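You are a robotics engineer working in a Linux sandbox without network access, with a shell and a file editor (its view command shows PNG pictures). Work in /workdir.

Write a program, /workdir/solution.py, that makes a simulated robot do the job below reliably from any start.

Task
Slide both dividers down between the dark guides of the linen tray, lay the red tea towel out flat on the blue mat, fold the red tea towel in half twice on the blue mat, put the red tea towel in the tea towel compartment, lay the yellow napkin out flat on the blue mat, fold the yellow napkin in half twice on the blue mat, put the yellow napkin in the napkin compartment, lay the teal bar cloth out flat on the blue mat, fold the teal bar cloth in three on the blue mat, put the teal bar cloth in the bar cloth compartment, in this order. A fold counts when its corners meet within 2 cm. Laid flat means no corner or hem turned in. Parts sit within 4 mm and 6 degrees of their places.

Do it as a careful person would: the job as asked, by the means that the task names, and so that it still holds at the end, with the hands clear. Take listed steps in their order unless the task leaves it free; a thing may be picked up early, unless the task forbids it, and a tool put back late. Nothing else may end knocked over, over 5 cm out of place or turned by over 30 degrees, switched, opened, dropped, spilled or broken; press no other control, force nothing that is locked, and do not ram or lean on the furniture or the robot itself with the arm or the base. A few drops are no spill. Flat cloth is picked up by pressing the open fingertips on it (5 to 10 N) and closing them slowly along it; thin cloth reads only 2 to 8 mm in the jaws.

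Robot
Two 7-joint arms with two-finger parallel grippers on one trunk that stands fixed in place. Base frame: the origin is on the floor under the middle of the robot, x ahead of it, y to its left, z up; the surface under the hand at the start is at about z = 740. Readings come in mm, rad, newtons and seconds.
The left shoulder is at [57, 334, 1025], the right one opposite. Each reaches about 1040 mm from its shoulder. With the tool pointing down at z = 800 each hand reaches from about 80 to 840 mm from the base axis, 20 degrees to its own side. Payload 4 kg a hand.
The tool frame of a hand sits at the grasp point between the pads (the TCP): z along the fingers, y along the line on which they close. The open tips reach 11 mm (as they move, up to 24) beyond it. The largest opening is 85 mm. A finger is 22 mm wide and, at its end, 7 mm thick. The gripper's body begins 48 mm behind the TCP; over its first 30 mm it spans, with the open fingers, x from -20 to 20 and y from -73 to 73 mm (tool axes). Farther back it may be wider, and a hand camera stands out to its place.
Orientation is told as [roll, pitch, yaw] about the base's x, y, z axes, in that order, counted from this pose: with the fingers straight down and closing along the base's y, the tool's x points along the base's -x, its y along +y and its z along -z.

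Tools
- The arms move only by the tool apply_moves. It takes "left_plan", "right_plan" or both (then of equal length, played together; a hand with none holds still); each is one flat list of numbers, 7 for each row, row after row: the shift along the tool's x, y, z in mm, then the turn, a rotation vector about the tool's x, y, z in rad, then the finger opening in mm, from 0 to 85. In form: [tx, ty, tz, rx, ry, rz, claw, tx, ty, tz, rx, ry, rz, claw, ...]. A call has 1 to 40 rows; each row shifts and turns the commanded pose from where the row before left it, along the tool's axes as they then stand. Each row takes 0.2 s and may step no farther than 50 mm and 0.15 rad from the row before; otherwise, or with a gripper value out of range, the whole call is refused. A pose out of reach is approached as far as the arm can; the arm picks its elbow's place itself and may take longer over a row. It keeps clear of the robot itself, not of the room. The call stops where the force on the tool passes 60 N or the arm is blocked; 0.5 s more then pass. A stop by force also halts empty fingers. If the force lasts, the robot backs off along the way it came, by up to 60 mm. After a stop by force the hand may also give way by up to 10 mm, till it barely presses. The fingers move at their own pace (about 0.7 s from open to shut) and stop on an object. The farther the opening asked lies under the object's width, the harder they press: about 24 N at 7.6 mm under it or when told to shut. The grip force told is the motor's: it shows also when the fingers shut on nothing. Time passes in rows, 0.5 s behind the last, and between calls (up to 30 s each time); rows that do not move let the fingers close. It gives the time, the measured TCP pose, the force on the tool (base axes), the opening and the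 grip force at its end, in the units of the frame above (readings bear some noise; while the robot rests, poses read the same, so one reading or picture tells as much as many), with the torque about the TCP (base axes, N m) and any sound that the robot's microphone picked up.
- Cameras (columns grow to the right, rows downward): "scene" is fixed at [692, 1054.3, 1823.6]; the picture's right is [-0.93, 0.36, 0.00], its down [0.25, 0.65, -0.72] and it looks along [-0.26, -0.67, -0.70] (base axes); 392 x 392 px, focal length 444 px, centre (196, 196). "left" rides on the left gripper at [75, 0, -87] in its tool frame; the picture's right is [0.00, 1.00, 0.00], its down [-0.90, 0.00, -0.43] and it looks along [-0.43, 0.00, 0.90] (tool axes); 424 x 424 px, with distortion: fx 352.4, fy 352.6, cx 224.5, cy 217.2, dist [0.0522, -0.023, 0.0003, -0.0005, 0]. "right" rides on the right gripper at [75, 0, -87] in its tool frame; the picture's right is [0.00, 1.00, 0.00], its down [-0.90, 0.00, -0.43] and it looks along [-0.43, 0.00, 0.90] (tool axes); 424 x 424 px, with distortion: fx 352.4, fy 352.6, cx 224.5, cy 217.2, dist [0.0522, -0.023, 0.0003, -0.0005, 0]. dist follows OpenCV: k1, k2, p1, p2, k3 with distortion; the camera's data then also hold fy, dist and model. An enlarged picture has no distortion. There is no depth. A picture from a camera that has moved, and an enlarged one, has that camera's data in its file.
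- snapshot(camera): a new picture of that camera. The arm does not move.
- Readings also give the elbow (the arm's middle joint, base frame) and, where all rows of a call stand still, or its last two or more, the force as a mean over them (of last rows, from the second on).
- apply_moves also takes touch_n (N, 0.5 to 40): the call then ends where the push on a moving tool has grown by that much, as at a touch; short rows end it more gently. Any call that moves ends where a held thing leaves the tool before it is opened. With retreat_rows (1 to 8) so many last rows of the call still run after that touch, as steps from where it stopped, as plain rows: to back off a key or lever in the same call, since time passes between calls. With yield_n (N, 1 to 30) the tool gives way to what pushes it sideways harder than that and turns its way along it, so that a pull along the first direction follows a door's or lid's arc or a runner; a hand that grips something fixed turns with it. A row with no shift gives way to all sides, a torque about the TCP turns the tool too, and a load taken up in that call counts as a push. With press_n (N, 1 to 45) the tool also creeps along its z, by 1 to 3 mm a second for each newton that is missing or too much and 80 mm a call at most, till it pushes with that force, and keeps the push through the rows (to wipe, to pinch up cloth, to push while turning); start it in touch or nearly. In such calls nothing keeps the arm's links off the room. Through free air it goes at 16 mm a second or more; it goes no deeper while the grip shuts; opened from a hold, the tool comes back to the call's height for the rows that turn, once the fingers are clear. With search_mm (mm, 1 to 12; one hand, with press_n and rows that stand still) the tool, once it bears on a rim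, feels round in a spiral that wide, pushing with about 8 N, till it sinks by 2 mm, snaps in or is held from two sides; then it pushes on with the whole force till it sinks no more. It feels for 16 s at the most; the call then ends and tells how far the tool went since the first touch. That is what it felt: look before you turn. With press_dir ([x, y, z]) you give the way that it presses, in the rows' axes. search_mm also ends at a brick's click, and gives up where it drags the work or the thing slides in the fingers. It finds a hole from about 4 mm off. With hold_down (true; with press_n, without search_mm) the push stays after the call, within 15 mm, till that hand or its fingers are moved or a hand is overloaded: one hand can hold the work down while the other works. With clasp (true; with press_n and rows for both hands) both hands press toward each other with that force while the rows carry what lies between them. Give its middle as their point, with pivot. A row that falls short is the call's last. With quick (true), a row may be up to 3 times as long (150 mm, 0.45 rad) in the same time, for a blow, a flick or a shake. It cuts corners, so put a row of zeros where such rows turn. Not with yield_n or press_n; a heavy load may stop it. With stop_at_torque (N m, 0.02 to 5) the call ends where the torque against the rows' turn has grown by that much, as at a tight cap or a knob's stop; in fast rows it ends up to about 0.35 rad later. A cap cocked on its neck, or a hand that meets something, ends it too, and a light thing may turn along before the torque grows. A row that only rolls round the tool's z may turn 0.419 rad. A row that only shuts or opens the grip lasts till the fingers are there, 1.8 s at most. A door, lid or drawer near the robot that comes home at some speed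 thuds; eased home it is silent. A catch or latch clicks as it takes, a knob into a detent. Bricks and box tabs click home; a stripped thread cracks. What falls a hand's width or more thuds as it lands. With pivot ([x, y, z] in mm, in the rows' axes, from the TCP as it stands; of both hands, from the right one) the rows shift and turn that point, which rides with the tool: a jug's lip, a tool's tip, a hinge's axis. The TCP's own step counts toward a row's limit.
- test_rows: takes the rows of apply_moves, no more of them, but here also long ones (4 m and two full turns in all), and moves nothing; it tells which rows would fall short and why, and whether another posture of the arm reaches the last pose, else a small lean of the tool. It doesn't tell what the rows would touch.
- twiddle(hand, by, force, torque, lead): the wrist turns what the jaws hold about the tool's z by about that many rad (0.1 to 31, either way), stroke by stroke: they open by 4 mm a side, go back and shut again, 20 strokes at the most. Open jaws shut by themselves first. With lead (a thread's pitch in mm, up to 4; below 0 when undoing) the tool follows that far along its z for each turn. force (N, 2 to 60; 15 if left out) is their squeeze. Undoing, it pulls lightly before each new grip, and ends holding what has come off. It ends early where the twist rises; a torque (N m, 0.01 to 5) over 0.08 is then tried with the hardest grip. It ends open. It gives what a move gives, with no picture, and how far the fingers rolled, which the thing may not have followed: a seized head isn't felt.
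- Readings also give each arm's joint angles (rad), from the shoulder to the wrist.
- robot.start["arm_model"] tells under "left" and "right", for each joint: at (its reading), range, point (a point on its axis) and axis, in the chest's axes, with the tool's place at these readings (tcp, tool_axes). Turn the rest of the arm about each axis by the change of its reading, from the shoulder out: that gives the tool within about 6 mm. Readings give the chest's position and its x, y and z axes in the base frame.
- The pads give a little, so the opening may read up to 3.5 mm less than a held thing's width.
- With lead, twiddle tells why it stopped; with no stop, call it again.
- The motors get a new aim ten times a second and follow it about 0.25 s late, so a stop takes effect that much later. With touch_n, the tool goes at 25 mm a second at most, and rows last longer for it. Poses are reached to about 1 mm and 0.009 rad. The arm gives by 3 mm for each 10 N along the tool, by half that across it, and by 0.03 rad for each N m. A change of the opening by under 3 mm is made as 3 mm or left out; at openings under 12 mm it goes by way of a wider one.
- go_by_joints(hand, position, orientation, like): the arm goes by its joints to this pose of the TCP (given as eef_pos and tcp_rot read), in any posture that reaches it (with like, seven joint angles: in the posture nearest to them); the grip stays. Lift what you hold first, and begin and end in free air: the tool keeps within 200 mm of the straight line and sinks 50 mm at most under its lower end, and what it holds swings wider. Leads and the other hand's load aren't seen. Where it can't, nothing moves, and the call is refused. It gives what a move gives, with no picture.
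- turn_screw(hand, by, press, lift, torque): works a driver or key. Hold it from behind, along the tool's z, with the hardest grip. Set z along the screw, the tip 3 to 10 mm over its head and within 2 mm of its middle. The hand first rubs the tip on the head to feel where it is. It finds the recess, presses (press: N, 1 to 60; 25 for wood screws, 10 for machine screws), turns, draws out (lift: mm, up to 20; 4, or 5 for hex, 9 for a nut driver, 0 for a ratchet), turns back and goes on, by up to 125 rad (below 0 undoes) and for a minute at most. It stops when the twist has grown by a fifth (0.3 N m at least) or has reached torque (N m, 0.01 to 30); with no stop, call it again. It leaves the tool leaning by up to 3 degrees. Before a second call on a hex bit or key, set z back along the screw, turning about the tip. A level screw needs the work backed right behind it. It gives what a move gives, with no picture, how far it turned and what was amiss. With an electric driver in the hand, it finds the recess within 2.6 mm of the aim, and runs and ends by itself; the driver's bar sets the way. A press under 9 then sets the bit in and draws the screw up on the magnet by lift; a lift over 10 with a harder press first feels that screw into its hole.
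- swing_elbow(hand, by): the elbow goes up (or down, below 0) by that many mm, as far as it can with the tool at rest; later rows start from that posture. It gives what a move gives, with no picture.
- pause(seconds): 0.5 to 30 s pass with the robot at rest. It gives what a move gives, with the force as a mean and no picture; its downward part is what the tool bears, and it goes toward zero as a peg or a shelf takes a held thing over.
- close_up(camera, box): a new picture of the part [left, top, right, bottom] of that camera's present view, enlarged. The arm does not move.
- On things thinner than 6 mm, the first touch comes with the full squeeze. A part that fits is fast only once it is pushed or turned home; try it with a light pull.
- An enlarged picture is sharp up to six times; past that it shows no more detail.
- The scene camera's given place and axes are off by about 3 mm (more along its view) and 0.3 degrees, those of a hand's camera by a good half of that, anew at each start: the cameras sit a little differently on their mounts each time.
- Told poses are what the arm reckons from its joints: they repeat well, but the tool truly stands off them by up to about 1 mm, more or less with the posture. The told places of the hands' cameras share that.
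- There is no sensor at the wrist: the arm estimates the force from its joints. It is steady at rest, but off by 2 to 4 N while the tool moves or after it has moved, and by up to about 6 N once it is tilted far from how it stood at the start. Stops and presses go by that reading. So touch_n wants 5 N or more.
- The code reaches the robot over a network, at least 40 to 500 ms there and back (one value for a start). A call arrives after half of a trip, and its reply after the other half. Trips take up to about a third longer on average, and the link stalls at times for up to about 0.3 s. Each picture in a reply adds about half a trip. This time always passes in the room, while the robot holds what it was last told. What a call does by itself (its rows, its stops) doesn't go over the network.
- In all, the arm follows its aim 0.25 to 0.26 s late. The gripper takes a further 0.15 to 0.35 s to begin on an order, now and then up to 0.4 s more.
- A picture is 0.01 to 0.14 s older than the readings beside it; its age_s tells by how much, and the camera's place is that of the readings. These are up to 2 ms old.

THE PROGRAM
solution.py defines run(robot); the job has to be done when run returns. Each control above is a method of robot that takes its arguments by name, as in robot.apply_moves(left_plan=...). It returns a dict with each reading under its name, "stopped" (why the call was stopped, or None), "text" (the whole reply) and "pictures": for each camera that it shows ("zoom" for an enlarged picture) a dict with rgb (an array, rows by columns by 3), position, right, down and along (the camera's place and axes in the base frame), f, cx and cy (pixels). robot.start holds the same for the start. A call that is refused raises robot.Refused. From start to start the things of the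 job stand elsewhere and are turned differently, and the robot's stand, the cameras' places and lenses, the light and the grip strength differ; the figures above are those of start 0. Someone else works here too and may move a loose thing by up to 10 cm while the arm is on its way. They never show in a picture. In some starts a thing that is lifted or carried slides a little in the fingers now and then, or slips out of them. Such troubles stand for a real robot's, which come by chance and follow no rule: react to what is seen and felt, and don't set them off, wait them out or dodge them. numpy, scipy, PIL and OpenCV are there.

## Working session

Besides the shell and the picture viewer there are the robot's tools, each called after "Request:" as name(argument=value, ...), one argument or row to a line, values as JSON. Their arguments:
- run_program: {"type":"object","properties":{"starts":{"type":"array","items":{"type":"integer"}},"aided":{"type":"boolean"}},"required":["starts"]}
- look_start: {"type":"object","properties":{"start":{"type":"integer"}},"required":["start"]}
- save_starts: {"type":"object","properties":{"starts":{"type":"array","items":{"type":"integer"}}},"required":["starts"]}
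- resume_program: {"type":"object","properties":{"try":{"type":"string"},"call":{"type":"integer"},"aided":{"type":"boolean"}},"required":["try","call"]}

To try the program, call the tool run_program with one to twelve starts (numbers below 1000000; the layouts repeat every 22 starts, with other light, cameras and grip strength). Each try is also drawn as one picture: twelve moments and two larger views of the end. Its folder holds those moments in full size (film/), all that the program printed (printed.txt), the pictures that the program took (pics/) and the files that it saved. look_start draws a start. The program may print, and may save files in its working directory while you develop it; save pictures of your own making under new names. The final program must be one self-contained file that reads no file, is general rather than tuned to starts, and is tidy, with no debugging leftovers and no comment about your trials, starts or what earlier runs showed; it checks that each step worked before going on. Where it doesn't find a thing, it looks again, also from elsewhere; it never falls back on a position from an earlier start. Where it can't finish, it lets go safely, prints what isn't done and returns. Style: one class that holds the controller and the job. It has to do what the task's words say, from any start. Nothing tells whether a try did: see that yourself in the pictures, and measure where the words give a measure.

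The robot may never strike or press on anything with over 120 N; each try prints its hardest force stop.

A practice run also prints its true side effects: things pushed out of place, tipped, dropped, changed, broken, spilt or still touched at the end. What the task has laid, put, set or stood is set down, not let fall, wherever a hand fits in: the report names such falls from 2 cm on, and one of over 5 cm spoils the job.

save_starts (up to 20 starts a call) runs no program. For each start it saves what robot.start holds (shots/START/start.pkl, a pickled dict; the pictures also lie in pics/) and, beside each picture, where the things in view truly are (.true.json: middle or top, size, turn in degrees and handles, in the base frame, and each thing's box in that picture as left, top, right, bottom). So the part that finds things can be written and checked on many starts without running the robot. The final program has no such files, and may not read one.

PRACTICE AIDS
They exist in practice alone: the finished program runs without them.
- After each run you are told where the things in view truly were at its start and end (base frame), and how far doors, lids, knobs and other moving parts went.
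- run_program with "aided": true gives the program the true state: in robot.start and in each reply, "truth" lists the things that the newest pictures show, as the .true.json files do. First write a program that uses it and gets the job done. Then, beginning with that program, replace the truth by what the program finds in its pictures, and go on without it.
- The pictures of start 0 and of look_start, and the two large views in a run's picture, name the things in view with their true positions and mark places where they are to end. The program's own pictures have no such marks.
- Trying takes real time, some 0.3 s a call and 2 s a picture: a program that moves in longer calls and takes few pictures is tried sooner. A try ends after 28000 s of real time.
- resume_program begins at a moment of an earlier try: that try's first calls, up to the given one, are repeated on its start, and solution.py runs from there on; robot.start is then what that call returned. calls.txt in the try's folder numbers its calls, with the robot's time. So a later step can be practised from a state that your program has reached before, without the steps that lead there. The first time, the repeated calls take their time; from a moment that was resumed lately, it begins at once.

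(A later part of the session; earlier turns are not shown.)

```bash
cd /workdir && cat dev/job.py
```

```text
"""Fit the dividers into the linen tray, then spread, fold and put away three cloths.

Lengths are in mm and angles in rad, in the base frame.  A pose is the vector
[x, y, z, yaw, lean_x, lean_y]: the TCP, the turn about the vertical (not wrapped, as the
wrist cannot pass its stop) and the horizontal way in which the wrist leans over.
"""
import itertools

import cv2
import numpy as np
from scipy import ndimage, optimize
from scipy.spatial.transform import Rotation

HANDS = ("left", "right")
SIDE = {"left": 1, "right": -1}
SHOULDER = {"left": np.array([58., 334., 1025.]), "right": np.array([58., -334., 1025.])}
ARM_REACH = 722.0           # shoulder to wrist, with a margin
WRIST_TO_TCP = 309.5
TIP = 24.0                  # shut fingertips beyond the TCP
DOWN = np.diag([-1., 1., -1.])
OUTWARD = 1.5 * np.pi       # yaw (times SIDE) with the camera on the hand's own side

MAT_SIZE = np.array([360., 480.])
MAT_TINT = np.array([-0.27, 0.245])
CLOTHS = {
    "red": dict(name="red tea towel", size=(340., 240.)),
    "yellow": dict(name="yellow napkin", size=(245., 245.)),
    "teal": dict(name="teal bar cloth", size=(245., 245.)),
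}


class Stuck(Exception):
    """A step could not be done."""


def unit(v):
    v = np.asarray(v, float)
    return v / np.linalg.norm(v)


def cross(a, b):
    return a[..., 0] * b[..., 1] - a[..., 1] * b[..., 0]


def heading(angle):
    return np.array([np.cos(angle), np.sin(angle)])


def bearing(v):
    return np.arctan2(v[1], v[0])


def wrapped(angle, period=2 * np.pi):
    return (angle + period / 2) % period - period / 2


def pose_at(xy, z, yaw, lean=(0., 0.)):
    return np.array([xy[0], xy[1], z, yaw, lean[0], lean[1]], float)


def at_height(pose, z):
    return pose_at(pose, z, pose[3], pose[4:])


def shifted(pose, by):
    return pose + np.r_[by, np.zeros(6 - len(by))]


def axes_of(pose):
    return (Rotation.from_rotvec([-pose[5], pose[4], 0]) * Rotation.from_rotvec([0, 0, pose[3]])).as_matrix() @ DOWN


def wrist_of(hand, pose):
    """The wrist's place as seen from the shoulder."""
    return pose[:3] - WRIST_TO_TCP * axes_of(pose)[:, 2] - SHOULDER[hand]


def wrist_room(hand, pose):
    """How far the hand may still turn before the last joint meets its stop."""
    turn = SIDE[hand] * (pose[3] - bearing(wrist_of(hand, pose)))
    return min(turn, 2 * np.pi - turn)


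def in_reach(hand, pose, room=0.05):
    return 200 < np.linalg.norm(wrist_of(hand, pose)) < ARM_REACH and wrist_room(hand, pose) > room


def project(pic, points):
    """Pixels of points in the base frame."""
    d = np.asarray(points, float) - pic["position"]
    depth = np.maximum(d @ pic["along"], 1.0)
    x, y = d @ pic["right"] / depth, d @ pic["down"] / depth
    if "dist" in pic:
        k1, k2, p1, p2, k3 = pic["dist"]
        r2 = np.minimum(x * x + y * y, 1.5)
        gain = 1 + r2 * (k1 + r2 * (k2 + r2 * k3))
        x, y = x * gain + 2 * p1 * x * y + p2 * (r2 + 2 * x * x), y * gain + p1 * (r2 + 2 * y * y) + 2 * p2 * x * y
    return np.stack([pic["cx"] + pic["f"] * x, pic["cy"] + pic.get("fy", pic["f"]) * y], -1)


def sample(pic, xy, z):
    """Tint and brightness at a 2-D array of places on a level, and where these are in view."""
    pixels = project(pic, np.dstack([xy, np.broadcast_to(z, xy.shape[:2])])).astype(np.float32) - 0.5
    seen = cv2.remap(pic["clear"], pixels, None, cv2.INTER_NEAREST) > 0
    return cv2.remap(pic["tint"], pixels, None, cv2.INTER_LINEAR), seen


def grid(middle, half, step=1.0):
    spans = [np.arange(m - h, m + h, step) for m, h in zip(middle, np.broadcast_to(half, 2))]
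    return np.dstack(np.meshgrid(*spans, indexing="ij"))


def tint_of(rgb):
    """Log red/green and log blue/green, counted from the table's grey, and log brightness."""
    level = np.log(cv2.GaussianBlur(rgb.astype(np.float32), (0, 0), 0.7) + 4)
    tint = level[..., [0, 2]] - level[..., 1:2]
    lit = tint[level[..., 1] > np.log(35)]
    grey = np.array([0.07, -0.06])
    for spread in (0.13, 0.06, 0.04):
        near = np.concatenate([t[np.abs(t - grey).max(1) < spread] for t in (lit, lit - MAT_TINT)])
        if len(near) > 500:
            grey = np.median(near, 0)
    return np.dstack([tint - grey, level[..., 1]]).astype(np.float32)


def colour_masks(tint, colour):
    """Where a colour may be, and where it surely is."""
    red, blue = tint[..., 0], tint[..., 1]
    if colour == "blue":
        near = np.abs(tint[..., :2] - MAT_TINT).max(-1)
        return near < 0.12, near < 0.05
    if colour == "teal":
        return (red < -0.2) & (blue < 0.02 - 0.25 * red) & (blue > -0.2), (red < -0.45) & (np.abs(blue) < 0.15)
    if colour == "yellow":
        return (blue < -0.2) & (red > 0.02) & (red < -0.75 * blue), (blue < -0.8) & (red < -0.4 * blue) & (red > 0)
    maybe = (blue > -0.16 - 0.15 * red) & (blue < -0.045 + 0.35 * np.maximum(red - 0.03, 0)) & (red > -0.02)
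    return maybe, (red > 0.6) & (blue > -0.25)


def patch_of(pic, colour, places, z):
    """The main patch of a colour on a grid of places (None without one), and the grid's seen part."""
    tint, seen = sample(pic, places, z)
    maybe, sure = colour_masks(tint, colour)
    kernel = np.ones((3, 3), np.uint8)
    maybe = cv2.morphologyEx((maybe & seen).astype(np.uint8), cv2.MORPH_OPEN, kernel)
    labels, count = ndimage.label(cv2.morphologyEx(maybe, cv2.MORPH_CLOSE, kernel))
    votes = np.bincount(labels[sure & seen], minlength=count + 2)[1:]
    cell = np.prod(places[1, 1] - places[0, 0])
    if votes.max() * cell < 300:
        return None, seen
    return ndimage.binary_fill_holes(labels == 1 + votes.argmax()), seen


def outline_of(mask, places):
    """A patch's outline, anticlockwise, at steps of 1 mm."""
    contour = max(cv2.findContours(mask.astype(np.uint8), cv2.RETR_EXTERNAL, cv2.CHAIN_APPROX_NONE)[0], key=len)[:, 0]
    points = ndimage.gaussian_filter1d(places[contour[:, 1], contour[:, 0]], 1.0, axis=0, mode="wrap")
    if cross(points, np.roll(points, -1, 0)).sum() < 0:
        points = points[::-1]
    points = np.vstack([points, points[:1]])
    run = np.r_[0, np.cumsum(np.linalg.norm(np.diff(points, axis=0), axis=1))]
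    steps = np.arange(0, run[-1], 1.0)
    return np.c_[np.interp(steps, run, points[:, 0]), np.interp(steps, run, points[:, 1])]


def corners_of(outline):
    """The outline's pointed places, each with its angle and the straight runs that leave it."""
    count = len(outline)
    before, after = outline - np.roll(outline, 10, 0), np.roll(outline, -10, 0) - outline
    turn = np.arctan2(cross(before, after), (before * after).sum(1))
    corners = []
    for index in np.flatnonzero((turn > 0.6) & (turn == ndimage.maximum_filter1d(turn, 21, mode="wrap"))):
        lines, runs = [], []
        for way in (1, -1):
            edge = outline[(index + way * np.arange(max(40, min(400, count // 2)))) % count]
            middle = edge[4:22].mean(0)
            along = np.linalg.svd(edge[4:22] - middle)[2][0]
            lines.append((middle, along * np.sign(along @ (edge[21] - edge[4]))))
            course = np.unwrap(bearing((edge[14:] - edge[4:-10]).T))
            kinks = np.flatnonzero(np.abs(course[10:] - course[:-10]) > 0.4)
            runs.append(kinks[0] + 19 if len(kinks) else len(edge))
        (first, ahead), (second, back) = lines
        angle = np.arctan2(cross(ahead, back), ahead @ back)
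        if not 0.3 < angle < 2.6:
            continue
        tip = first + ahead * cross(second - first, back) / cross(ahead, back)
        gap = np.linalg.norm(outline[(index + np.arange(-6, 7)) % count] - tip, axis=1).min()
        corners.append(dict(index=index, tip=tip if gap < 4 else outline[index], angle=angle, gap=gap,
                            ahead=ahead, back=back, inward=unit(ahead + back), runs=runs))
    return corners


def lifted(pic, xy, z, height):
    """The place at another height on the line of sight to a place."""
    eye = pic["position"]
    return eye[:2] + (xy - eye[:2]) * (eye[2] - height) / (eye[2] - z)


class LinenJob:
    def __init__(self, robot):
        self.robot = robot
        self.reading = robot.start
        self.yaw = {hand: 0.0 for hand in HANDS}
        self.grip = {hand: 85.0 for hand in HANDS}
        self.mount = {hand: np.zeros(6) for hand in HANDS}
        self.mat = np.array([440., 0.])
        self.mat_turn = 0.0
        self.level = 742.0
        self.random = np.random.default_rng(0)

    # ------------------------------------------------------------------ moving

    def pose(self, hand):
        axes = Rotation.from_euler("xyz", self.reading[hand + "_tcp_rot"]).as_matrix() @ DOWN
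        up = -axes[:, 2]
        sideways = np.hypot(*up[:2])
        lean = up[:2] / max(sideways, 1e-9) * np.arctan2(sideways, up[2])
        upright = Rotation.from_rotvec([-lean[1], lean[0], 0]).as_matrix().T @ axes
        yaw = self.yaw[hand] + wrapped(np.arctan2(-upright[0, 1], upright[1, 1]) - self.yaw[hand])
        return np.r_[self.reading[hand + "_eef_pos"], yaw, lean]

    def force(self, hand):
        return np.array(self.reading.get(hand + "_mean force", self.reading[hand + "_force"]))

    def width(self, hand):
        return self.reading[hand + "_gripper_width"]

    def plans(self, paths, grips):
        """Rows for paths of poses, and an opening for each pose."""
        plans = {}
        for hand, path in paths.items():
            rows, last = [], self.pose(hand)
            for pose, grip in zip(path, grips[hand]):
                axes = axes_of(last)
                rows += [*axes.T @ (pose[:3] - last[:3]), *Rotation.from_matrix(axes.T @ axes_of(pose)).as_rotvec(), grip]
                last = pose
            plans[hand + "_plan"] = [float(value) for value in rows]
        return plans

    def play(self, paths, grips=None, **options):
        """Play paths, one row a pose.  True if they were played to their end."""
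        count = len(next(iter(paths.values())))
        grips = {hand: np.broadcast_to((grips or {}).get(hand, self.grip[hand]), count) for hand in paths}
        for first in range(0, count, 40):
            part = {hand: np.array(path[first:first + 40]) for hand, path in paths.items()}
            openings = {hand: grips[hand][first:first + 40] for hand in paths}
            self.reading = self.robot.apply_moves(**self.plans(part, openings), **options)
            for hand, path in part.items():
                now = self.pose(hand)
                off = np.linalg.norm(path[:, :3] - now[:3], axis=1) + 100 * np.abs(wrapped(path[:, 3] - now[3]))
                self.yaw[hand], self.grip[hand] = path[off.argmin(), 3], openings[hand][-1]
            if self.reading["stopped"] or "out of reach" in self.reading["text"]:
                return False
        return True

    def rows(self, ways, step=46.0):
        """Straight, evenly paced paths through each hand's way points."""
        ways = {hand: np.vstack([self.pose(hand), way]) for hand, way in ways.items()}
        paths = {hand: [] for hand in ways}
        for leg in range(len(next(iter(ways.values()))) - 1):
            changes = [way[leg + 1] - way[leg] for way in ways.values()]
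            count = int(np.ceil(max(max(np.linalg.norm(c[:3]) / step, np.linalg.norm(c[3:]) / 0.13, 1) for c in changes)))
            for hand, way in ways.items():
                paths[hand] += list(np.linspace(way[leg], way[leg + 1], count + 1)[1:])
        return paths

    def move(self, ways, grip=None, step=46.0, **options):
        grips = None if grip is None else {hand: grip for hand in ways}
        return self.play(self.rows(ways, step), grips, **options)

    def can_move(self, ways):
        paths = {hand: np.atleast_2d(way) for hand, way in ways.items()}
        for hand, path in paths.items():
            halves = (np.vstack([self.pose(hand), path[:-1]]) + path) / 2
            paths[hand] = np.hstack([halves, path]).reshape(-1, 6)
        grips = {hand: [self.grip[hand]] * len(path) for hand, path in paths.items()}
        try:
            return "fall short" not in self.robot.test_rows(**self.plans(paths, grips))["text"]
        except self.robot.Refused:
            return False

    def set_fingers(self, hands, *openings, **options):
        self.play({hand: [self.pose(hand)] * len(openings) for hand in hands}, {hand: openings for hand in hands}, **options)

    def rest_pose(self, hand):
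        return pose_at((400, SIDE[hand] * 400), self.level + 340, SIDE[hand] * OUTWARD)

    def take_posture(self, hand):
        """Bring an arm to its own side, elbow up, with the wrist well clear of its stops."""
        pose = self.rest_pose(hand)
        self.reading = self.robot.go_by_joints(hand=hand, position=pose[:3].tolist(), orientation=[0., 0., wrapped(pose[3])],
                                               like=[-0.2, 0.2, 0., 1.55, 0., 1.4, -1.57])
        self.yaw[hand] = pose[3]

    # ------------------------------------------------------------------ seeing

    def develop(self, pic, camera):
        """A picture with its tints, its part that no finger hides, and its camera's true place."""
        pic = dict(pic, camera=camera, tint=tint_of(pic["rgb"]), clear=np.ones(pic["rgb"].shape[:2], np.uint8))
        pic["clear"][[0, -1]] = pic["clear"][:, [0, -1]] = 0
        if camera in HANDS:
            pose = self.pose(camera)
            for way in (1, -1):
                pad = self.width(camera) / 2 - 2
                finger = [(x, way * y, z) for x in (-14, 14) for y, z in ((pad, TIP), (pad + 16, TIP), (pad, -20), (pad + 45, -25))]
                pixels = project(pic, pose[:3] + np.array(finger) @ axes_of(pose).T)
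                cv2.fillConvexPoly(pic["clear"], cv2.convexHull(np.round(pixels).astype(np.int32)), 0)
            pic = self.remounted(pic, self.mount[camera])
        return pic

    @staticmethod
    def remounted(pic, error):
        axes = np.array([pic["right"], pic["down"], pic["along"]]).T
        right, down, along = (axes @ Rotation.from_rotvec(error[3:] / 1000).as_matrix()).T
        return dict(pic, position=pic["position"] + axes @ error[:3], right=right, down=down, along=along)

    def picture(self, camera):
        return self.develop(self.robot.snapshot(camera=camera)["pictures"][camera], camera)

    def view_pose(self, hand, middle, apart=95.0):
        """A pose high over a place from which the camera looks in from the hand's own side."""
        for height, lean in itertools.product((370, 340, 310), (0.0, 0.1, 0.2, 0.3)):
            pose = pose_at(middle + [0, SIDE[hand] * apart], self.level + height, SIDE[hand] * OUTWARD)
            pose[4:] = -lean * unit(wrist_of(hand, pose)[:2])
            if np.linalg.norm(wrist_of(hand, pose)) < ARM_REACH - 15:
                break
        return pose

    def mat_rim(self, pic, reach):
        """Points of the mat's rim in a picture, as lines of sight in the camera's axes, and their sides."""
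        sights, sides = [], []
        across = np.arange(-reach, reach + 0.1, 0.25)
        for side in range(4):
< truncated lines 334-380 >
...([np.zeros(places.shape[:2], bool)] + [p for p in patches if p is not None], 0)
            if blue.any():
                middle, size, turn = cv2.minAreaRect(places[blue].astype(np.float32))
                self.mat, self.mat_turn = np.array(middle), wrapped(np.radians(turn), np.pi / 2)
                if np.abs(np.sort(size) - MAT_SIZE).max() < 25:
                    break
            self.move({hand: self.view_pose(hand, self.mat) for hand in HANDS})
            pics = [self.picture(hand) for hand in HANDS]
        else:
            raise Stuck("the blue mat is not to be seen")
        pics = []
        for x, y, height, yaw in ((130, 215, 130, 1.5), (40, 130, 310, 1.0), (-110, 225, 130, 0.5), (-40, 170, 310, 1.5)):
            poses = {hand: pose_at(self.mat + [x, SIDE[hand] * y], self.level + height, SIDE[hand] * yaw * np.pi) for hand in HANDS}
            poses = {hand: self.within_reach(hand, pose) for hand, pose in poses.items()}
            self.move(poses)
            pics += [self.picture(hand) for hand in HANDS]
        if not self.fit_mat(pics):
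            raise Stuck("the rim of the blue mat is not to be seen")

    @staticmethod
    def within_reach(hand, pose):
        """The pose, leaning toward the shoulder as far as is needed to reach it."""
        inward = -unit(wrist_of(hand, pose)[:2])
        pose = pose.copy()
        while np.linalg.norm(wrist_of(hand, pose)) > ARM_REACH - 15 and np.linalg.norm(pose[4:]) < 0.8:
            pose[4:] += 0.03 * inward
        return pose

    def shape_in(self, pic, colour, middle, half=300):
        """A cloth's outline and corners in one picture, or None."""
        places = grid(middle, half)
        mask, seen = patch_of(pic, colour, places, self.level + 2)
        if mask is None:
            return None
        outline = outline_of(mask, places)
        seen[[0, -1]] = seen[:, [0, -1]] = False
        hidden = ndimage.binary_dilation(~seen, iterations=4)
        return dict(pic=pic, outline=outline, corners=corners_of(outline), area=mask.sum(), middle=places[mask].mean(0),
                    whole=not (mask & hidden).any())

    def find_cloth(self, colour):
        """Roughly where a cloth lies: by the scene camera, else by looking the table over."""
        places = grid((560, 0), (360, 950), 3.0)

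        def spotted(pic):
            mask = patch_of(pic, colour, places, self.level + 10)[0]
            return None if mask is None else places[mask].mean(0)

        middle = spotted(self.picture("scene"))
        for across, x in itertools.product((330, 60, -200, 560), (600, 380)):
            if middle is not None:
                return middle
            hand = "left" if self.mat[1] + across > 0 else "right"
            self.make_way(hand)
            self.move({hand: self.view_pose(hand, np.array([x, self.mat[1] + across]), 40)}, 85)
            middle = spotted(self.picture(hand))
        if middle is None:
            raise Stuck(f"the {CLOTHS[colour]['name']} is not to be seen")
        return middle

    def make_way(self, hand):
        """Take the other hand out of the way of this one."""
        other = HANDS[1 - HANDS.index(hand)]
        now, rest = self.pose(other), self.rest_pose(other)
        rest[1] += SIDE[other] * max(0, SIDE[other] * self.mat[1])
        if np.linalg.norm(now[:3] - rest[:3]) > 30:
            self.move({other: [at_height(now, max(now[2], self.level + 130)), rest]})

    def look_at_mat(self, colour):
        """The cloth's shape from both hands' cameras, with a height for each corner that both show."""
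        middle = self.mat
        for _ in range(3):
            self.move({hand: [at_height(self.pose(hand), max(self.pose(hand)[2], self.level + 90)), self.view_pose(hand, middle)]
                       for hand in HANDS}, 85)
            shapes = [self.shape_in(self.picture(hand), colour, middle) for hand in HANDS]
            shapes = sorted((s for s in shapes if s), key=lambda s: (not s["whole"], s["area"]))
            if not shapes:
                return None
            if shapes[0]["whole"]:
                break
            middle = shapes[0]["middle"]
        shape = shapes[0]
        heights = np.arange(-4, 45, 0.5)
        for corner in shape["corners"]:
            corner["height"] = None
            for twin in shapes[-1]["corners"] if len(shapes) > 1 else []:
                ours, theirs = (np.array([lifted(s["pic"], c["tip"], self.level + 2, self.level + h) for h in heights])
                                for s, c in ((shape, corner), (shapes[1], twin)))
                apart = np.linalg.norm(ours - theirs, axis=1)
                if apart.min() < 5 and corner["inward"] @ twin["inward"] > 0.7:
                    corner.update(height=heights[apart.argmin()], tip=(ours + theirs)[apart.argmin()] / 2)
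                    break
        return shape

    # ------------------------------------------------------------------ handling cloth

    def pinch(self, poses, opening=30.0):
        """Pinch the cloth at the given poses.  True if every hand has it."""
        lean = max(np.linalg.norm(pose[4:]) for pose in poses.values())
        touch = self.level + TIP * np.cos(lean) + 11 * np.sin(lean)
        if not self.move({hand: [at_height(pose, max(self.level + 200, min(self.pose(hand)[2], self.level + 300))), at_height(pose, touch + 60)]
                          for hand, pose in poses.items()}, opening):
            return False
        self.move({hand: at_height(pose, touch + 7) for hand, pose in poses.items()}, step=28)
        self.set_fingers(poses, opening, 0, press_n=8)
        self.move({hand: shifted(self.pose(hand), [0, 0, 40]) for hand in poses})
        return all(self.width(hand) > 1.2 for hand in poses)

    def let_go(self, hands, opening=36.0):
        self.set_fingers(hands, opening)
        self.move({hand: shifted(self.pose(hand), [0, 0, 70]) for hand in hands})

    def drag_out(self, hand, grasp, colour):
        """Pinch one place, let the cloth hang from it and trail it out along the mat."""
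        self.make_way(hand)
        if not self.pinch({hand: grasp}):
            self.let_go([hand])
            return False
        length = np.hypot(*CLOTHS[colour]["size"])
        yaw = SIDE[hand] * np.pi * (np.clip(np.round(SIDE[hand] * grasp[3] / np.pi), 1, 1))
        end = pose_at(self.mat - [0, SIDE[hand] * 0.42 * length], self.level + TIP + 8, yaw)
        top = shifted(end, [0, SIDE[hand] * length, length])
        up = self.within_reach(hand, at_height(self.pose(hand), self.level + 250))
        self.move({hand: [up, self.within_reach(hand, top)]})
        self.move({hand: self.within_reach(hand, end)}, step=40)
        self.let_go([hand])
        return True

    def single_grasp(self, hand, corner):
        """A pose that pinches a corner with the fingers closing along its middle line, or None."""
        spot = corner["tip"] + 15 * corner["inward"]
        poses = [pose_at(spot, self.level + TIP, bearing(corner["inward"]) + np.pi / 2 + k * np.pi) for k in range(-4, 4)]
        pose = max(poses, key=lambda p: wrist_room(hand, p))
        for lean in (0, 0.1, -0.1, 0.2, -0.2, 0.3, -0.3, 0.4, -0.4):
            pose[4:] = lean * heading(pose[3])
            if in_reach(hand, at_height(pose, self.level + 200)):
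                return pose
        return None

    def pair_grasp(self, first, second):
        """Poses that pinch two spots, closing across the line between them, and the yaws to lay with."""
        options = []
        for spots in ((first, second), (second, first)):
            line = spots[0] - spots[1]
            apart, turn = np.linalg.norm(line), wrapped(bearing(line) - np.pi / 2)
            for inner in itertools.product((0, 1), repeat=2):
                lean = np.clip(((115, 175, 240)[sum(inner)] - apart) / 170, 0, None)
                yaws = {hand: SIDE[hand] * (OUTWARD - np.pi * inside) for hand, inside in zip(HANDS, inner)}
                poses = {hand: pose_at(spot, self.level + TIP, yaws[hand] + turn, SIDE[hand] * lean * unit(line))
                         for hand, spot in zip(HANDS, spots)}
                if lean < 0.35 and abs(turn) < 2.0 and all(in_reach(h, at_height(p, self.level + 200), -0.2) for h, p in poses.items()):
                    tight = sum(max(0, 0.3 - wrist_room(h, p)) for h, p in poses.items())
                    options.append((abs(turn) + 0.5 * sum(inner) + 2 * tight + lean, poses, yaws))
        return min(options, key=lambda option: option[0])[1:] if options else None

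    def tension(self):
        line = unit(self.pose("left")[:2] - self.pose("right")[:2])
        return (self.force("right") - self.force("left"))[:2] @ line / 2

    def stretch(self, longest):
        """Part the hands till the cloth between them is just taut."""
        for _ in range(4):
            room = longest - (self.pose("left")[1] - self.pose("right")[1])
            if room < 5 or self.move({hand: shifted(self.pose(hand), [0, SIDE[hand] * room / 2]) for hand in HANDS}, step=5, touch_n=5):
                break
            if self.tension() > 3.5:
                break
        give = np.clip(self.tension(), 0, 14) * 0.5 + 1
        self.move({hand: shifted(self.pose(hand), [0, -SIDE[hand] * give]) for hand in HANDS})

    def lay_by_two(self, colour, poses, yaws, body, known):
        """Lift the cloth by two spots, stretch it between them and trail it down on the mat."""
        if not self.pinch(poses):
            self.let_go(HANDS)
            return False
        long, short = CLOTHS[colour]["size"]
        line = poses["left"][:2] - poses["right"][:2]
        apart = np.linalg.norm(line)
        way = np.sign(cross(line, body - poses["right"][:2])) * -1
        depth = short if known and apart > (long + short) / 2 - 28 else long
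        end = np.array([self.mat[0] - way * (min(depth, 330) / 2 - 14), self.mat[1] - np.clip(self.mat[1], -50, 50)])
        height = self.level + TIP + depth + 10
        top = end + [way * min(depth + 10, 300), 0]
        centre = (poses["left"][:2] + poses["right"][:2]) / 2
        turn = poses["left"][3] - yaws["left"]
        ways = {hand: [] for hand in HANDS}
        for share in np.linspace(0, 1, 5):
            across = heading(np.pi / 2 + turn * (1 - share))
            for hand in HANDS:
                spot = centre + share * (top - centre) + SIDE[hand] * across * (apart / 2 - 4)
                z = np.interp(share, (0, 0.75), (self.level + 200, height))
                lean = SIDE[hand] * across * np.linalg.norm(poses[hand][4:])
                ways[hand].append(self.within_reach(hand, pose_at(spot, z, yaws[hand] + turn * (1 - share), lean)))
        self.move(ways)
        if not known:
            self.stretch(np.hypot(long, short) + 10)
            apart = self.pose("left")[1] - self.pose("right")[1]
        self.move({hand: pose_at(end + [0, SIDE[hand] * (apart / 2 + known)], self.level + TIP + 5, yaws[hand],
                                 (0, SIDE[hand] * np.linalg.norm(poses[hand][4:]) * (apart < 180))) for hand in HANDS}, step=35)
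        self.let_go(HANDS)
        return True

    # ------------------------------------------------------------------ spreading

    @staticmethod
    def trueness(corner):
        """Log odds that a corner of the outline is one of the cloth's own, lying open."""
        height = 8 if corner.get("height") is None else corner["height"]
        return (2.0 - abs(corner["angle"] - np.pi / 2) / 0.15 - max(0, corner["gap"] - 2.5) / 2 - min(max(0, height - 4) / 4, 2)
                + 0.8 * np.log(min(min(corner["runs"]), 150) / 50))

    def is_flat(self, shape, colour):
        size = CLOTHS[colour]["size"]
        good = [c for c in shape["corners"] if abs(c["angle"] - np.pi / 2) < 0.25 and min(c["runs"]) > 150]
        return len(good) == 4 and shape["area"] > 0.93 * size[0] * size[1]

    def fetch(self, colour):
        """Bring a cloth from wherever it lies onto the mat."""
        middle = self.find_cloth(colour)
        hand = "left" if middle[1] > -100 else "right"
        self.make_way(hand)
        self.move({hand: self.view_pose(hand, middle, 20)}, 85)
        shape = self.shape_in(self.picture(hand), colour, middle)
        if shape is None:
            return
        for corner in sorted(shape["corners"], key=self.trueness, reverse=True):
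            grasp = self.single_grasp(hand, corner)
            if grasp is not None:
                self.drag_out(hand, grasp, colour)
                return

    def open_further(self, shape, colour):
        """Lay the cloth down anew by the two places that promise most."""
        corners, outline = shape["corners"], shape["outline"]
        options = []
        for first, second in itertools.permutations(corners, 2):
            line = second["tip"] - first["tip"]
            apart = np.linalg.norm(line)
            along = (second["index"] - first["index"]) % len(outline)
            if apart < 110 or along > len(outline) / 2 + 1:
                continue
            between = outline[(first["index"] + np.arange(along)) % len(outline)]
            bow = np.abs(cross(unit(line), between - first["tip"])).max()
            smooth = first["runs"][0] > along - 25 or second["runs"][1] > along - 25
            odds = [self.trueness(first), self.trueness(second)]
            whole = min(abs(along - side) for side in CLOTHS[colour]["size"]) < 12
            known = bool(bow < 8 and whole and min(odds) > 0)
            score = max(odds) + 0.6 * max(min(odds), -3) + 1.5 * smooth + 2 * (smooth and whole) + apart / 120 + self.random.normal(0, 0.3)
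            if bow < 12:
                inward = np.array([-line[1], line[0]]) / apart
                spots = first["tip"] + 14 * (unit(line) + inward), second["tip"] + 14 * (inward - unit(line))
                spots = [s if c["angle"] > 1.3 else c["tip"] + 22 * c["inward"] for s, c in zip(spots, (first, second))]
            else:
                spots = [c["tip"] + 17 * c["inward"] for c in (first, second)]
            options.append((score, spots, known))
        for score, spots, known in sorted(options, key=lambda option: -option[0]):
            grasp = self.pair_grasp(*spots)
            if grasp:
                return self.lay_by_two(colour, *grasp, shape["middle"], known)
        hand = "left" if self.mat[1] > 0 else "right"
        for corner in sorted(corners, key=self.trueness, reverse=True):
            grasp = self.single_grasp(hand, corner)
            if grasp is not None:
                return self.drag_out(hand, grasp, colour)

    def spread(self, colour, tries=10):
        self.fetch(colour)
        for _ in range(tries):
            shape = self.look_at_mat(colour)
            if shape is None:
                self.fetch(colour)
            elif self.is_flat(shape, colour):
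                return shape
            else:
                self.open_further(shape, colour)
        raise Stuck(f"the {CLOTHS[colour]['name']} does not lie flat")
```

```bash
cd /workdir && cat dev/dbg.py dev/show.py dev/sheet.py
```

```text
"""Logging wrapper around the job class (development only)."""
import os, time, pickle, traceback, functools
import numpy as np
import job
from job import *
np.set_printoptions(precision=2, suppress=True, linewidth=200)
def short(v):
        if 'outline' in v: return f"<shape area {v['area']} whole {v['whole']} mid {np.round(v['middle'])}>"
        if 'rgb' in v: return '<pic>'
        return '{' + ', '.join(f'{k}: {short(x)}' for k, x in v.items()) + '}'
    if isinstance(v, (list, tuple)): return '[' + ', '.join(short(x) for x in v[:8]) + ']'
    if isinstance(v, (float, np.floating)): return f'{v:.2f}'
    return str(v)
class Spy:
    def __init__(s, robot, owner): s._r = robot; s._o = owner; s.start = robot.start; s.Refused = robot.Refused; s.calls = 0
    def __getattr__(s, name):
        f = getattr(s._r, name)
        def call(**kw):
            s.calls += 1
            try: r = f(**kw)
            except s.Refused as e:
                s._o.log('REFUSED', name, e); raise
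            if r.get('pictures') and r.get('truth'): s._o.truth = r['truth']
            if name not in ('snapshot', 'close_up'):
                notes = [l[:170] for l in r['text'].split('\n') if not l.startswith(('left_', 'right_', 'time_s', 'chest', 'every row')) and 'joints allow' not in l]
                n = max([len(kw.get(h + '_plan', [])) // 7 for h in HANDS])
                hs = [h for h in HANDS if h + '_plan' in kw or kw.get('hand') == h]
                st = [f"{h[0]}{np.round(r[h + '_eef_pos']).astype(int)} w{r[h + '_gripper_width']} F{np.round(r[h + '_force'], 1)}" for h in hs if h + '_eef_pos' in r]
                if 'time_s' in r: s._o.now = r['time_s']
                s._o.log('    .', name[:5], n, {k: v for k, v in kw.items() if k in ('touch_n', 'press_n', 'quick', 'yield_n', 'search_mm')} or '', *st, *notes)
            return r
        return call
TRACE = 'find_mat fetch drag_out lay_by_two stretch pinch look_at_mat spread open_further find_cloth is_flat'.split()
class Debug(LinenJob):
    def __init__(s, robot):
        s.t0 = time.time(); s.now = 0; s.truth = robot.start.get('truth'); s.nshot = 0; s.depth = 0; s.stack = []
        super().__init__(Spy(robot, s))
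        for name in dir(LinenJob):
            if name in TRACE: setattr(s, name, s.traced(name, getattr(s, name)))
    def traced(s, name, f):
        def g(*a, **k):
            s.log('>', name, *[short(x) for x in a]); s.stack.append(name)
            try: r = f(*a, **k)
            finally: s.stack.pop()
            if name == 'look_at_mat' and r:
                s.log('  T', s.true(a[0], True))
                with open(f'look{s.nshot:03d}.pkl', 'wb') as fh: pickle.dump(dict(colour=a[0], shape={k: v for k, v in r.items() if k != 'pic'}, truth=s.true(a[0]), level=s.level, mat=s.mat, shots=(s.nshot - 1, s.nshot)), fh)
            if r is not None: s.log('<', name, short(r))
            return r
        return g
    def true(s, name, brief=False):
        r = [t for t in s.truth or [] if name in t['name']]
        if not r: return None
        return (r[0].get('lies_open'), r[0].get('top_z'), np.array(r[0]['own_corners']).astype(int).tolist()) if brief else r[0]
    def log(s, *a):
        with open('log.txt', 'a') as f: print(f"[{getattr(getattr(s, 'robot', None), 'calls', 0):3d} {s.now:5.0f} {time.time() - s.t0:4.0f}]", *a, file=f)
    def develop(s, pic, camera):
        out = super().develop(pic, camera); s.nshot += 1
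        with open(f"shot{s.nshot:03d}_{s.stack[-1] if s.stack else ''}.pkl", 'wb') as f:
            pickle.dump(dict(pic={k: v for k, v in out.items() if k != 'tint'}, truth=s.truth, level=s.level, mat=s.mat, pose={h: s.pose(h) for h in HANDS}), f)
        return out
def start_number(): return int(os.getcwd().split('start')[-1].split('_')[0])
def guarded(c, f):
    try: f()
    except Exception as e:
        c.log('EXC', traceback.format_exc()); print('EXC', repr(e))
import sys, glob, pickle, os
sys.path.insert(0, '/workdir/dev')
import numpy as np, cv2
import job
from job import *
def load(f):
    d = pickle.load(open(f, 'rb')); d['pic']['tint'] = tint_of(d['pic']['rgb']); return d
def top(pic, middle, half=220, z=744., step=1.0):
    P = grid(middle, half, step)
    u = project(pic, np.dstack([P, np.full(P.shape[:2], z)])).astype(np.float32) - .5
    im = cv2.remap(pic['rgb'], u, None, cv2.INTER_LINEAR)
    im = np.clip(im * 1.35, 0, 255).astype(np.uint8)
    return im, lambda p: (int(round((p[1] - P[0, 0, 1]) / step)), int(round((p[0] - P[0, 0, 0]) / step)))
def shot(d, n): return load(glob.glob(f'{d}/shot{n:03d}_*.pkl')[0])
def look(f, half=220, step=1.25, label=True):
    L = pickle.load(open(f, 'rb')); d = os.path.dirname(f); sh = L['shape']
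    im, px = top(shot(d, L['shots'][0])['pic'], sh['middle'], half, step=step)
    for p in sh['outline'][::5]: cv2.circle(im, px(p), 0, (255, 255, 255))
    for c in sh['corners']:
        cv2.circle(im, px(c['tip']), 2, (0, 255, 0), -1); x, y = px(c['tip'] - 26 * c['inward'])
        h = c.get('height')
        if label: cv2.putText(im, f"{np.degrees(c['angle']):.0f} h{'-' if h is None else int(h)}", (x - 20, y + 3), 0, .36, (0, 255, 0))
    if L['truth']:
        for j, p in enumerate(L['truth']['own_corners']):
            cv2.circle(im, px(p), 5, (255, 0, 255), 1); cv2.putText(im, str(j), (px(p)[0] + 5, px(p)[1]), 0, .36, (255, 120, 255))
    cv2.putText(im, f"{os.path.basename(d)} {os.path.basename(f)[4:7]} {L['truth'] and L['truth']['lies_open']}", (3, 12), 0, .4, (255, 255, 0))
    return im
def tile(ims, cols, out='/workdir/dev/v.png'):
    ims = list(ims); ims += [ims[0] * 0] * (-len(ims) % cols)
    cv2.imwrite(out, np.vstack([np.hstack(ims[k:k + cols]) for k in range(0, len(ims), cols)])[..., ::-1])
if __name__ == '__main__':
    tile([look(f, step=float(sys.argv[2])) for f in sys.argv[3:]], int(sys.argv[1]))
import sys, cv2, numpy as np, os
def sheet(files, out, cols=3, scale=1.0, size=None):
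    ims=[]
    for f in files:
        im=cv2.imread(f)
        if size: im=cv2.resize(im,(size,int(round(size*im.shape[0]/im.shape[1]))),interpolation=cv2.INTER_AREA if size<im.shape[1] else cv2.INTER_CUBIC)
        elif scale!=1: im=cv2.resize(im,None,fx=scale,fy=scale,interpolation=cv2.INTER_CUBIC)
        cv2.putText(im,os.path.basename(f)[:-4],(4,14),0,0.45,(0,255,255),1)
        ims.append(im)
    H=max(i.shape[0] for i in ims); W=max(i.shape[1] for i in ims)
    rows=(len(ims)+cols-1)//cols
    g=np.zeros((rows*H,min(cols,len(ims))*W,3),np.uint8)
    for k,im in enumerate(ims):
        g[k//cols*H:k//cols*H+im.shape[0],k%cols*W:k%cols*W+im.shape[1]]=im
    cv2.imwrite(out,g)
if __name__=='__main__':
    out,cols,size=sys.argv[1],int(sys.argv[2]),int(sys.argv[3])
    sheet(sys.argv[4:],out,cols,size=size or None)
```

```bash
cd /workdir && sed -n 325,385p dev/job.py
```

```text
            if np.linalg.norm(wrist_of(hand, pose)) < ARM_REACH - 15:
                break
        return pose

    def mat_rim(self, pic, reach):
        """Points of the mat's rim in a picture, as lines of sight in the camera's axes, and their sides."""
        sights, sides = [], []
        across = np.arange(-reach, reach + 0.1, 0.25)
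        for side in range(4):
            out = heading(self.mat_turn + side * np.pi / 2)
            depth, length = MAT_SIZE[side % 2] / 2, MAT_SIZE[1 - side % 2] / 2
            feet = self.mat + depth * out + np.arange(10 - length, length - 9, 8)[:, None] * [-out[1], out[0]]
            tint, seen = sample(pic, feet[:, None] + across[:, None] * out, self.level)
            blue = tint[..., :2] @ MAT_TINT / (MAT_TINT @ MAT_TINT)
            odd = np.abs(cross(tint[..., :2], unit(MAT_TINT))).max(1)
            inner, outer = blue[:, :8].mean(1), blue[:, -8:].mean(1)
            good = seen.all(1) & (np.abs(inner - 1) < 0.2) & (np.abs(outer) < 0.2) & (odd < 0.08)
            share = (blue > (inner * 0.55 + outer * 0.45)[:, None]).mean(1)
            rim = feet[good] + (2 * share[good, None] - 1) * reach * out
            rays = np.c_[rim, np.full(len(rim), self.level)] - pic["position"]
            sights.append(rays @ np.array([pic["right"], pic["down"], pic["along"]]).T)
            sides += [side] * len(rim)
        return np.vstack(sights), np.array(sides, int)

    def fit_mat(self, pics):
        """Fit the mat's place and level, and how each hand's camera sits on its mount, to the mat's rim."""
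        for reach in (14, 5):
            rims = [self.mat_rim(self.remounted(pic, self.mount[pic["camera"]]), reach) for pic in pics]

            def misfit(x):
                errors = [(x[3] - self.level) / 10 * np.ones(1), x[4:] / np.tile([1.5] * 3 + [2.5] * 3, 2)]
                for pic, (sights, sides) in zip(pics, rims):
                    cam = self.remounted(pic, x[4:].reshape(2, 6)[HANDS.index(pic["camera"])])
                    rays = sights @ np.array([cam["right"], cam["down"], cam["along"]])
                    out = heading(x[2] / 1000 + sides * np.pi / 2).T
                    from_outside = out @ (cam["position"][:2] - x[:2]) > MAT_SIZE[sides % 2] / 2
                    drop = x[3] - 2 * from_outside - cam["position"][2]
                    points = cam["position"][:2] + rays[:, :2] * (drop / rays[:, 2])[:, None]
                    errors.append((((points - x[:2]) * out).sum(1) - MAT_SIZE[sides % 2] / 2) / 1.5)
                return np.concatenate(errors)

            if len(set(np.concatenate([sides for _, sides in rims]))) < 3:
                return False
            guess = np.r_[self.mat, self.mat_turn * 1000, self.level, self.mount["left"], self.mount["right"]]
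            x = optimize.least_squares(misfit, guess, loss="soft_l1").x
            self.mat, self.mat_turn, self.level = x[:2], x[2] / 1000, x[3]
            self.mount = dict(zip(HANDS, x[4:].reshape(2, 6)))
        return True

    def find_mat(self):
        """Find the mat, and use its rim to learn how the hands' cameras really sit."""
        places = grid((500, 0), (400, 800), 2.0)
        pics = [self.picture(camera) for camera in ("scene",) + HANDS]
        for _ in range(4):
            patches = [patch_of(pic, "blue", places, self.level)[0] for pic in pics]
            blue = np.any([np.zeros(places.shape[:2], bool)] + [p for p in patches if p is not None], 0)
            if blue.any():
                middle, size, turn = cv2.minAreaRect(places[blue].astype(np.float32))
                self.mat, self.mat_turn = np.array(middle), wrapped(np.radians(turn), np.pi / 2)
                if np.abs(np.sort(size) - MAT_SIZE).max() < 25:
                    break
```

```bash
cd /workdir && python3 - <<'E'
import re
s=open('dev/job.py').read()
s=s.replace("""    spans = [np.arange(m - h, m + h, step) for m, h in zip(middle, np.broadcast_to(half, 2))]""","""    spans = [m + np.arange(-h, h, step) for m, h in zip(middle, np.broadcast_to(half, 2))]""")
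open('dev/job.py','w').write(s)
E
ls runs/007_start*/look*.pkl; python3 dev/show.py 5 1.4 runs/007_start{0,1,2,17}/look*.pkl
```

```text
runs/007_start0/look015.pkl
runs/007_start0/look019.pkl
runs/007_start0/look023.pkl
runs/007_start0/look029.pkl
runs/007_start1/look015.pkl
runs/007_start1/look017.pkl
runs/007_start1/look019.pkl
runs/007_start1/look021.pkl
runs/007_start10/look017.pkl
runs/007_start10/look021.pkl
runs/007_start10/look025.pkl
runs/007_start10/look029.pkl
runs/007_start2/look027.pklTraceback (most recent call last):
  File "/workdir/dev/show.py", line 32, in <module>
    tile([look(f, step=float(sys.argv[2])) for f in sys.argv[3:]], int(sys.argv[1]))
          ~~~~^^^^^^^^^^^^^^^^^^^^^^^^^^^^
  File "/workdir/dev/show.py", line 16, in look
    L = pickle.load(open(f, 'rb')); d = os.path.dirname(f); sh = L['shape']
                    ~~~~^^^^^^^^^
FileNotFoundError: [Errno 2] No such file or directory: 'runs/007_start17/look*.pkl'
```

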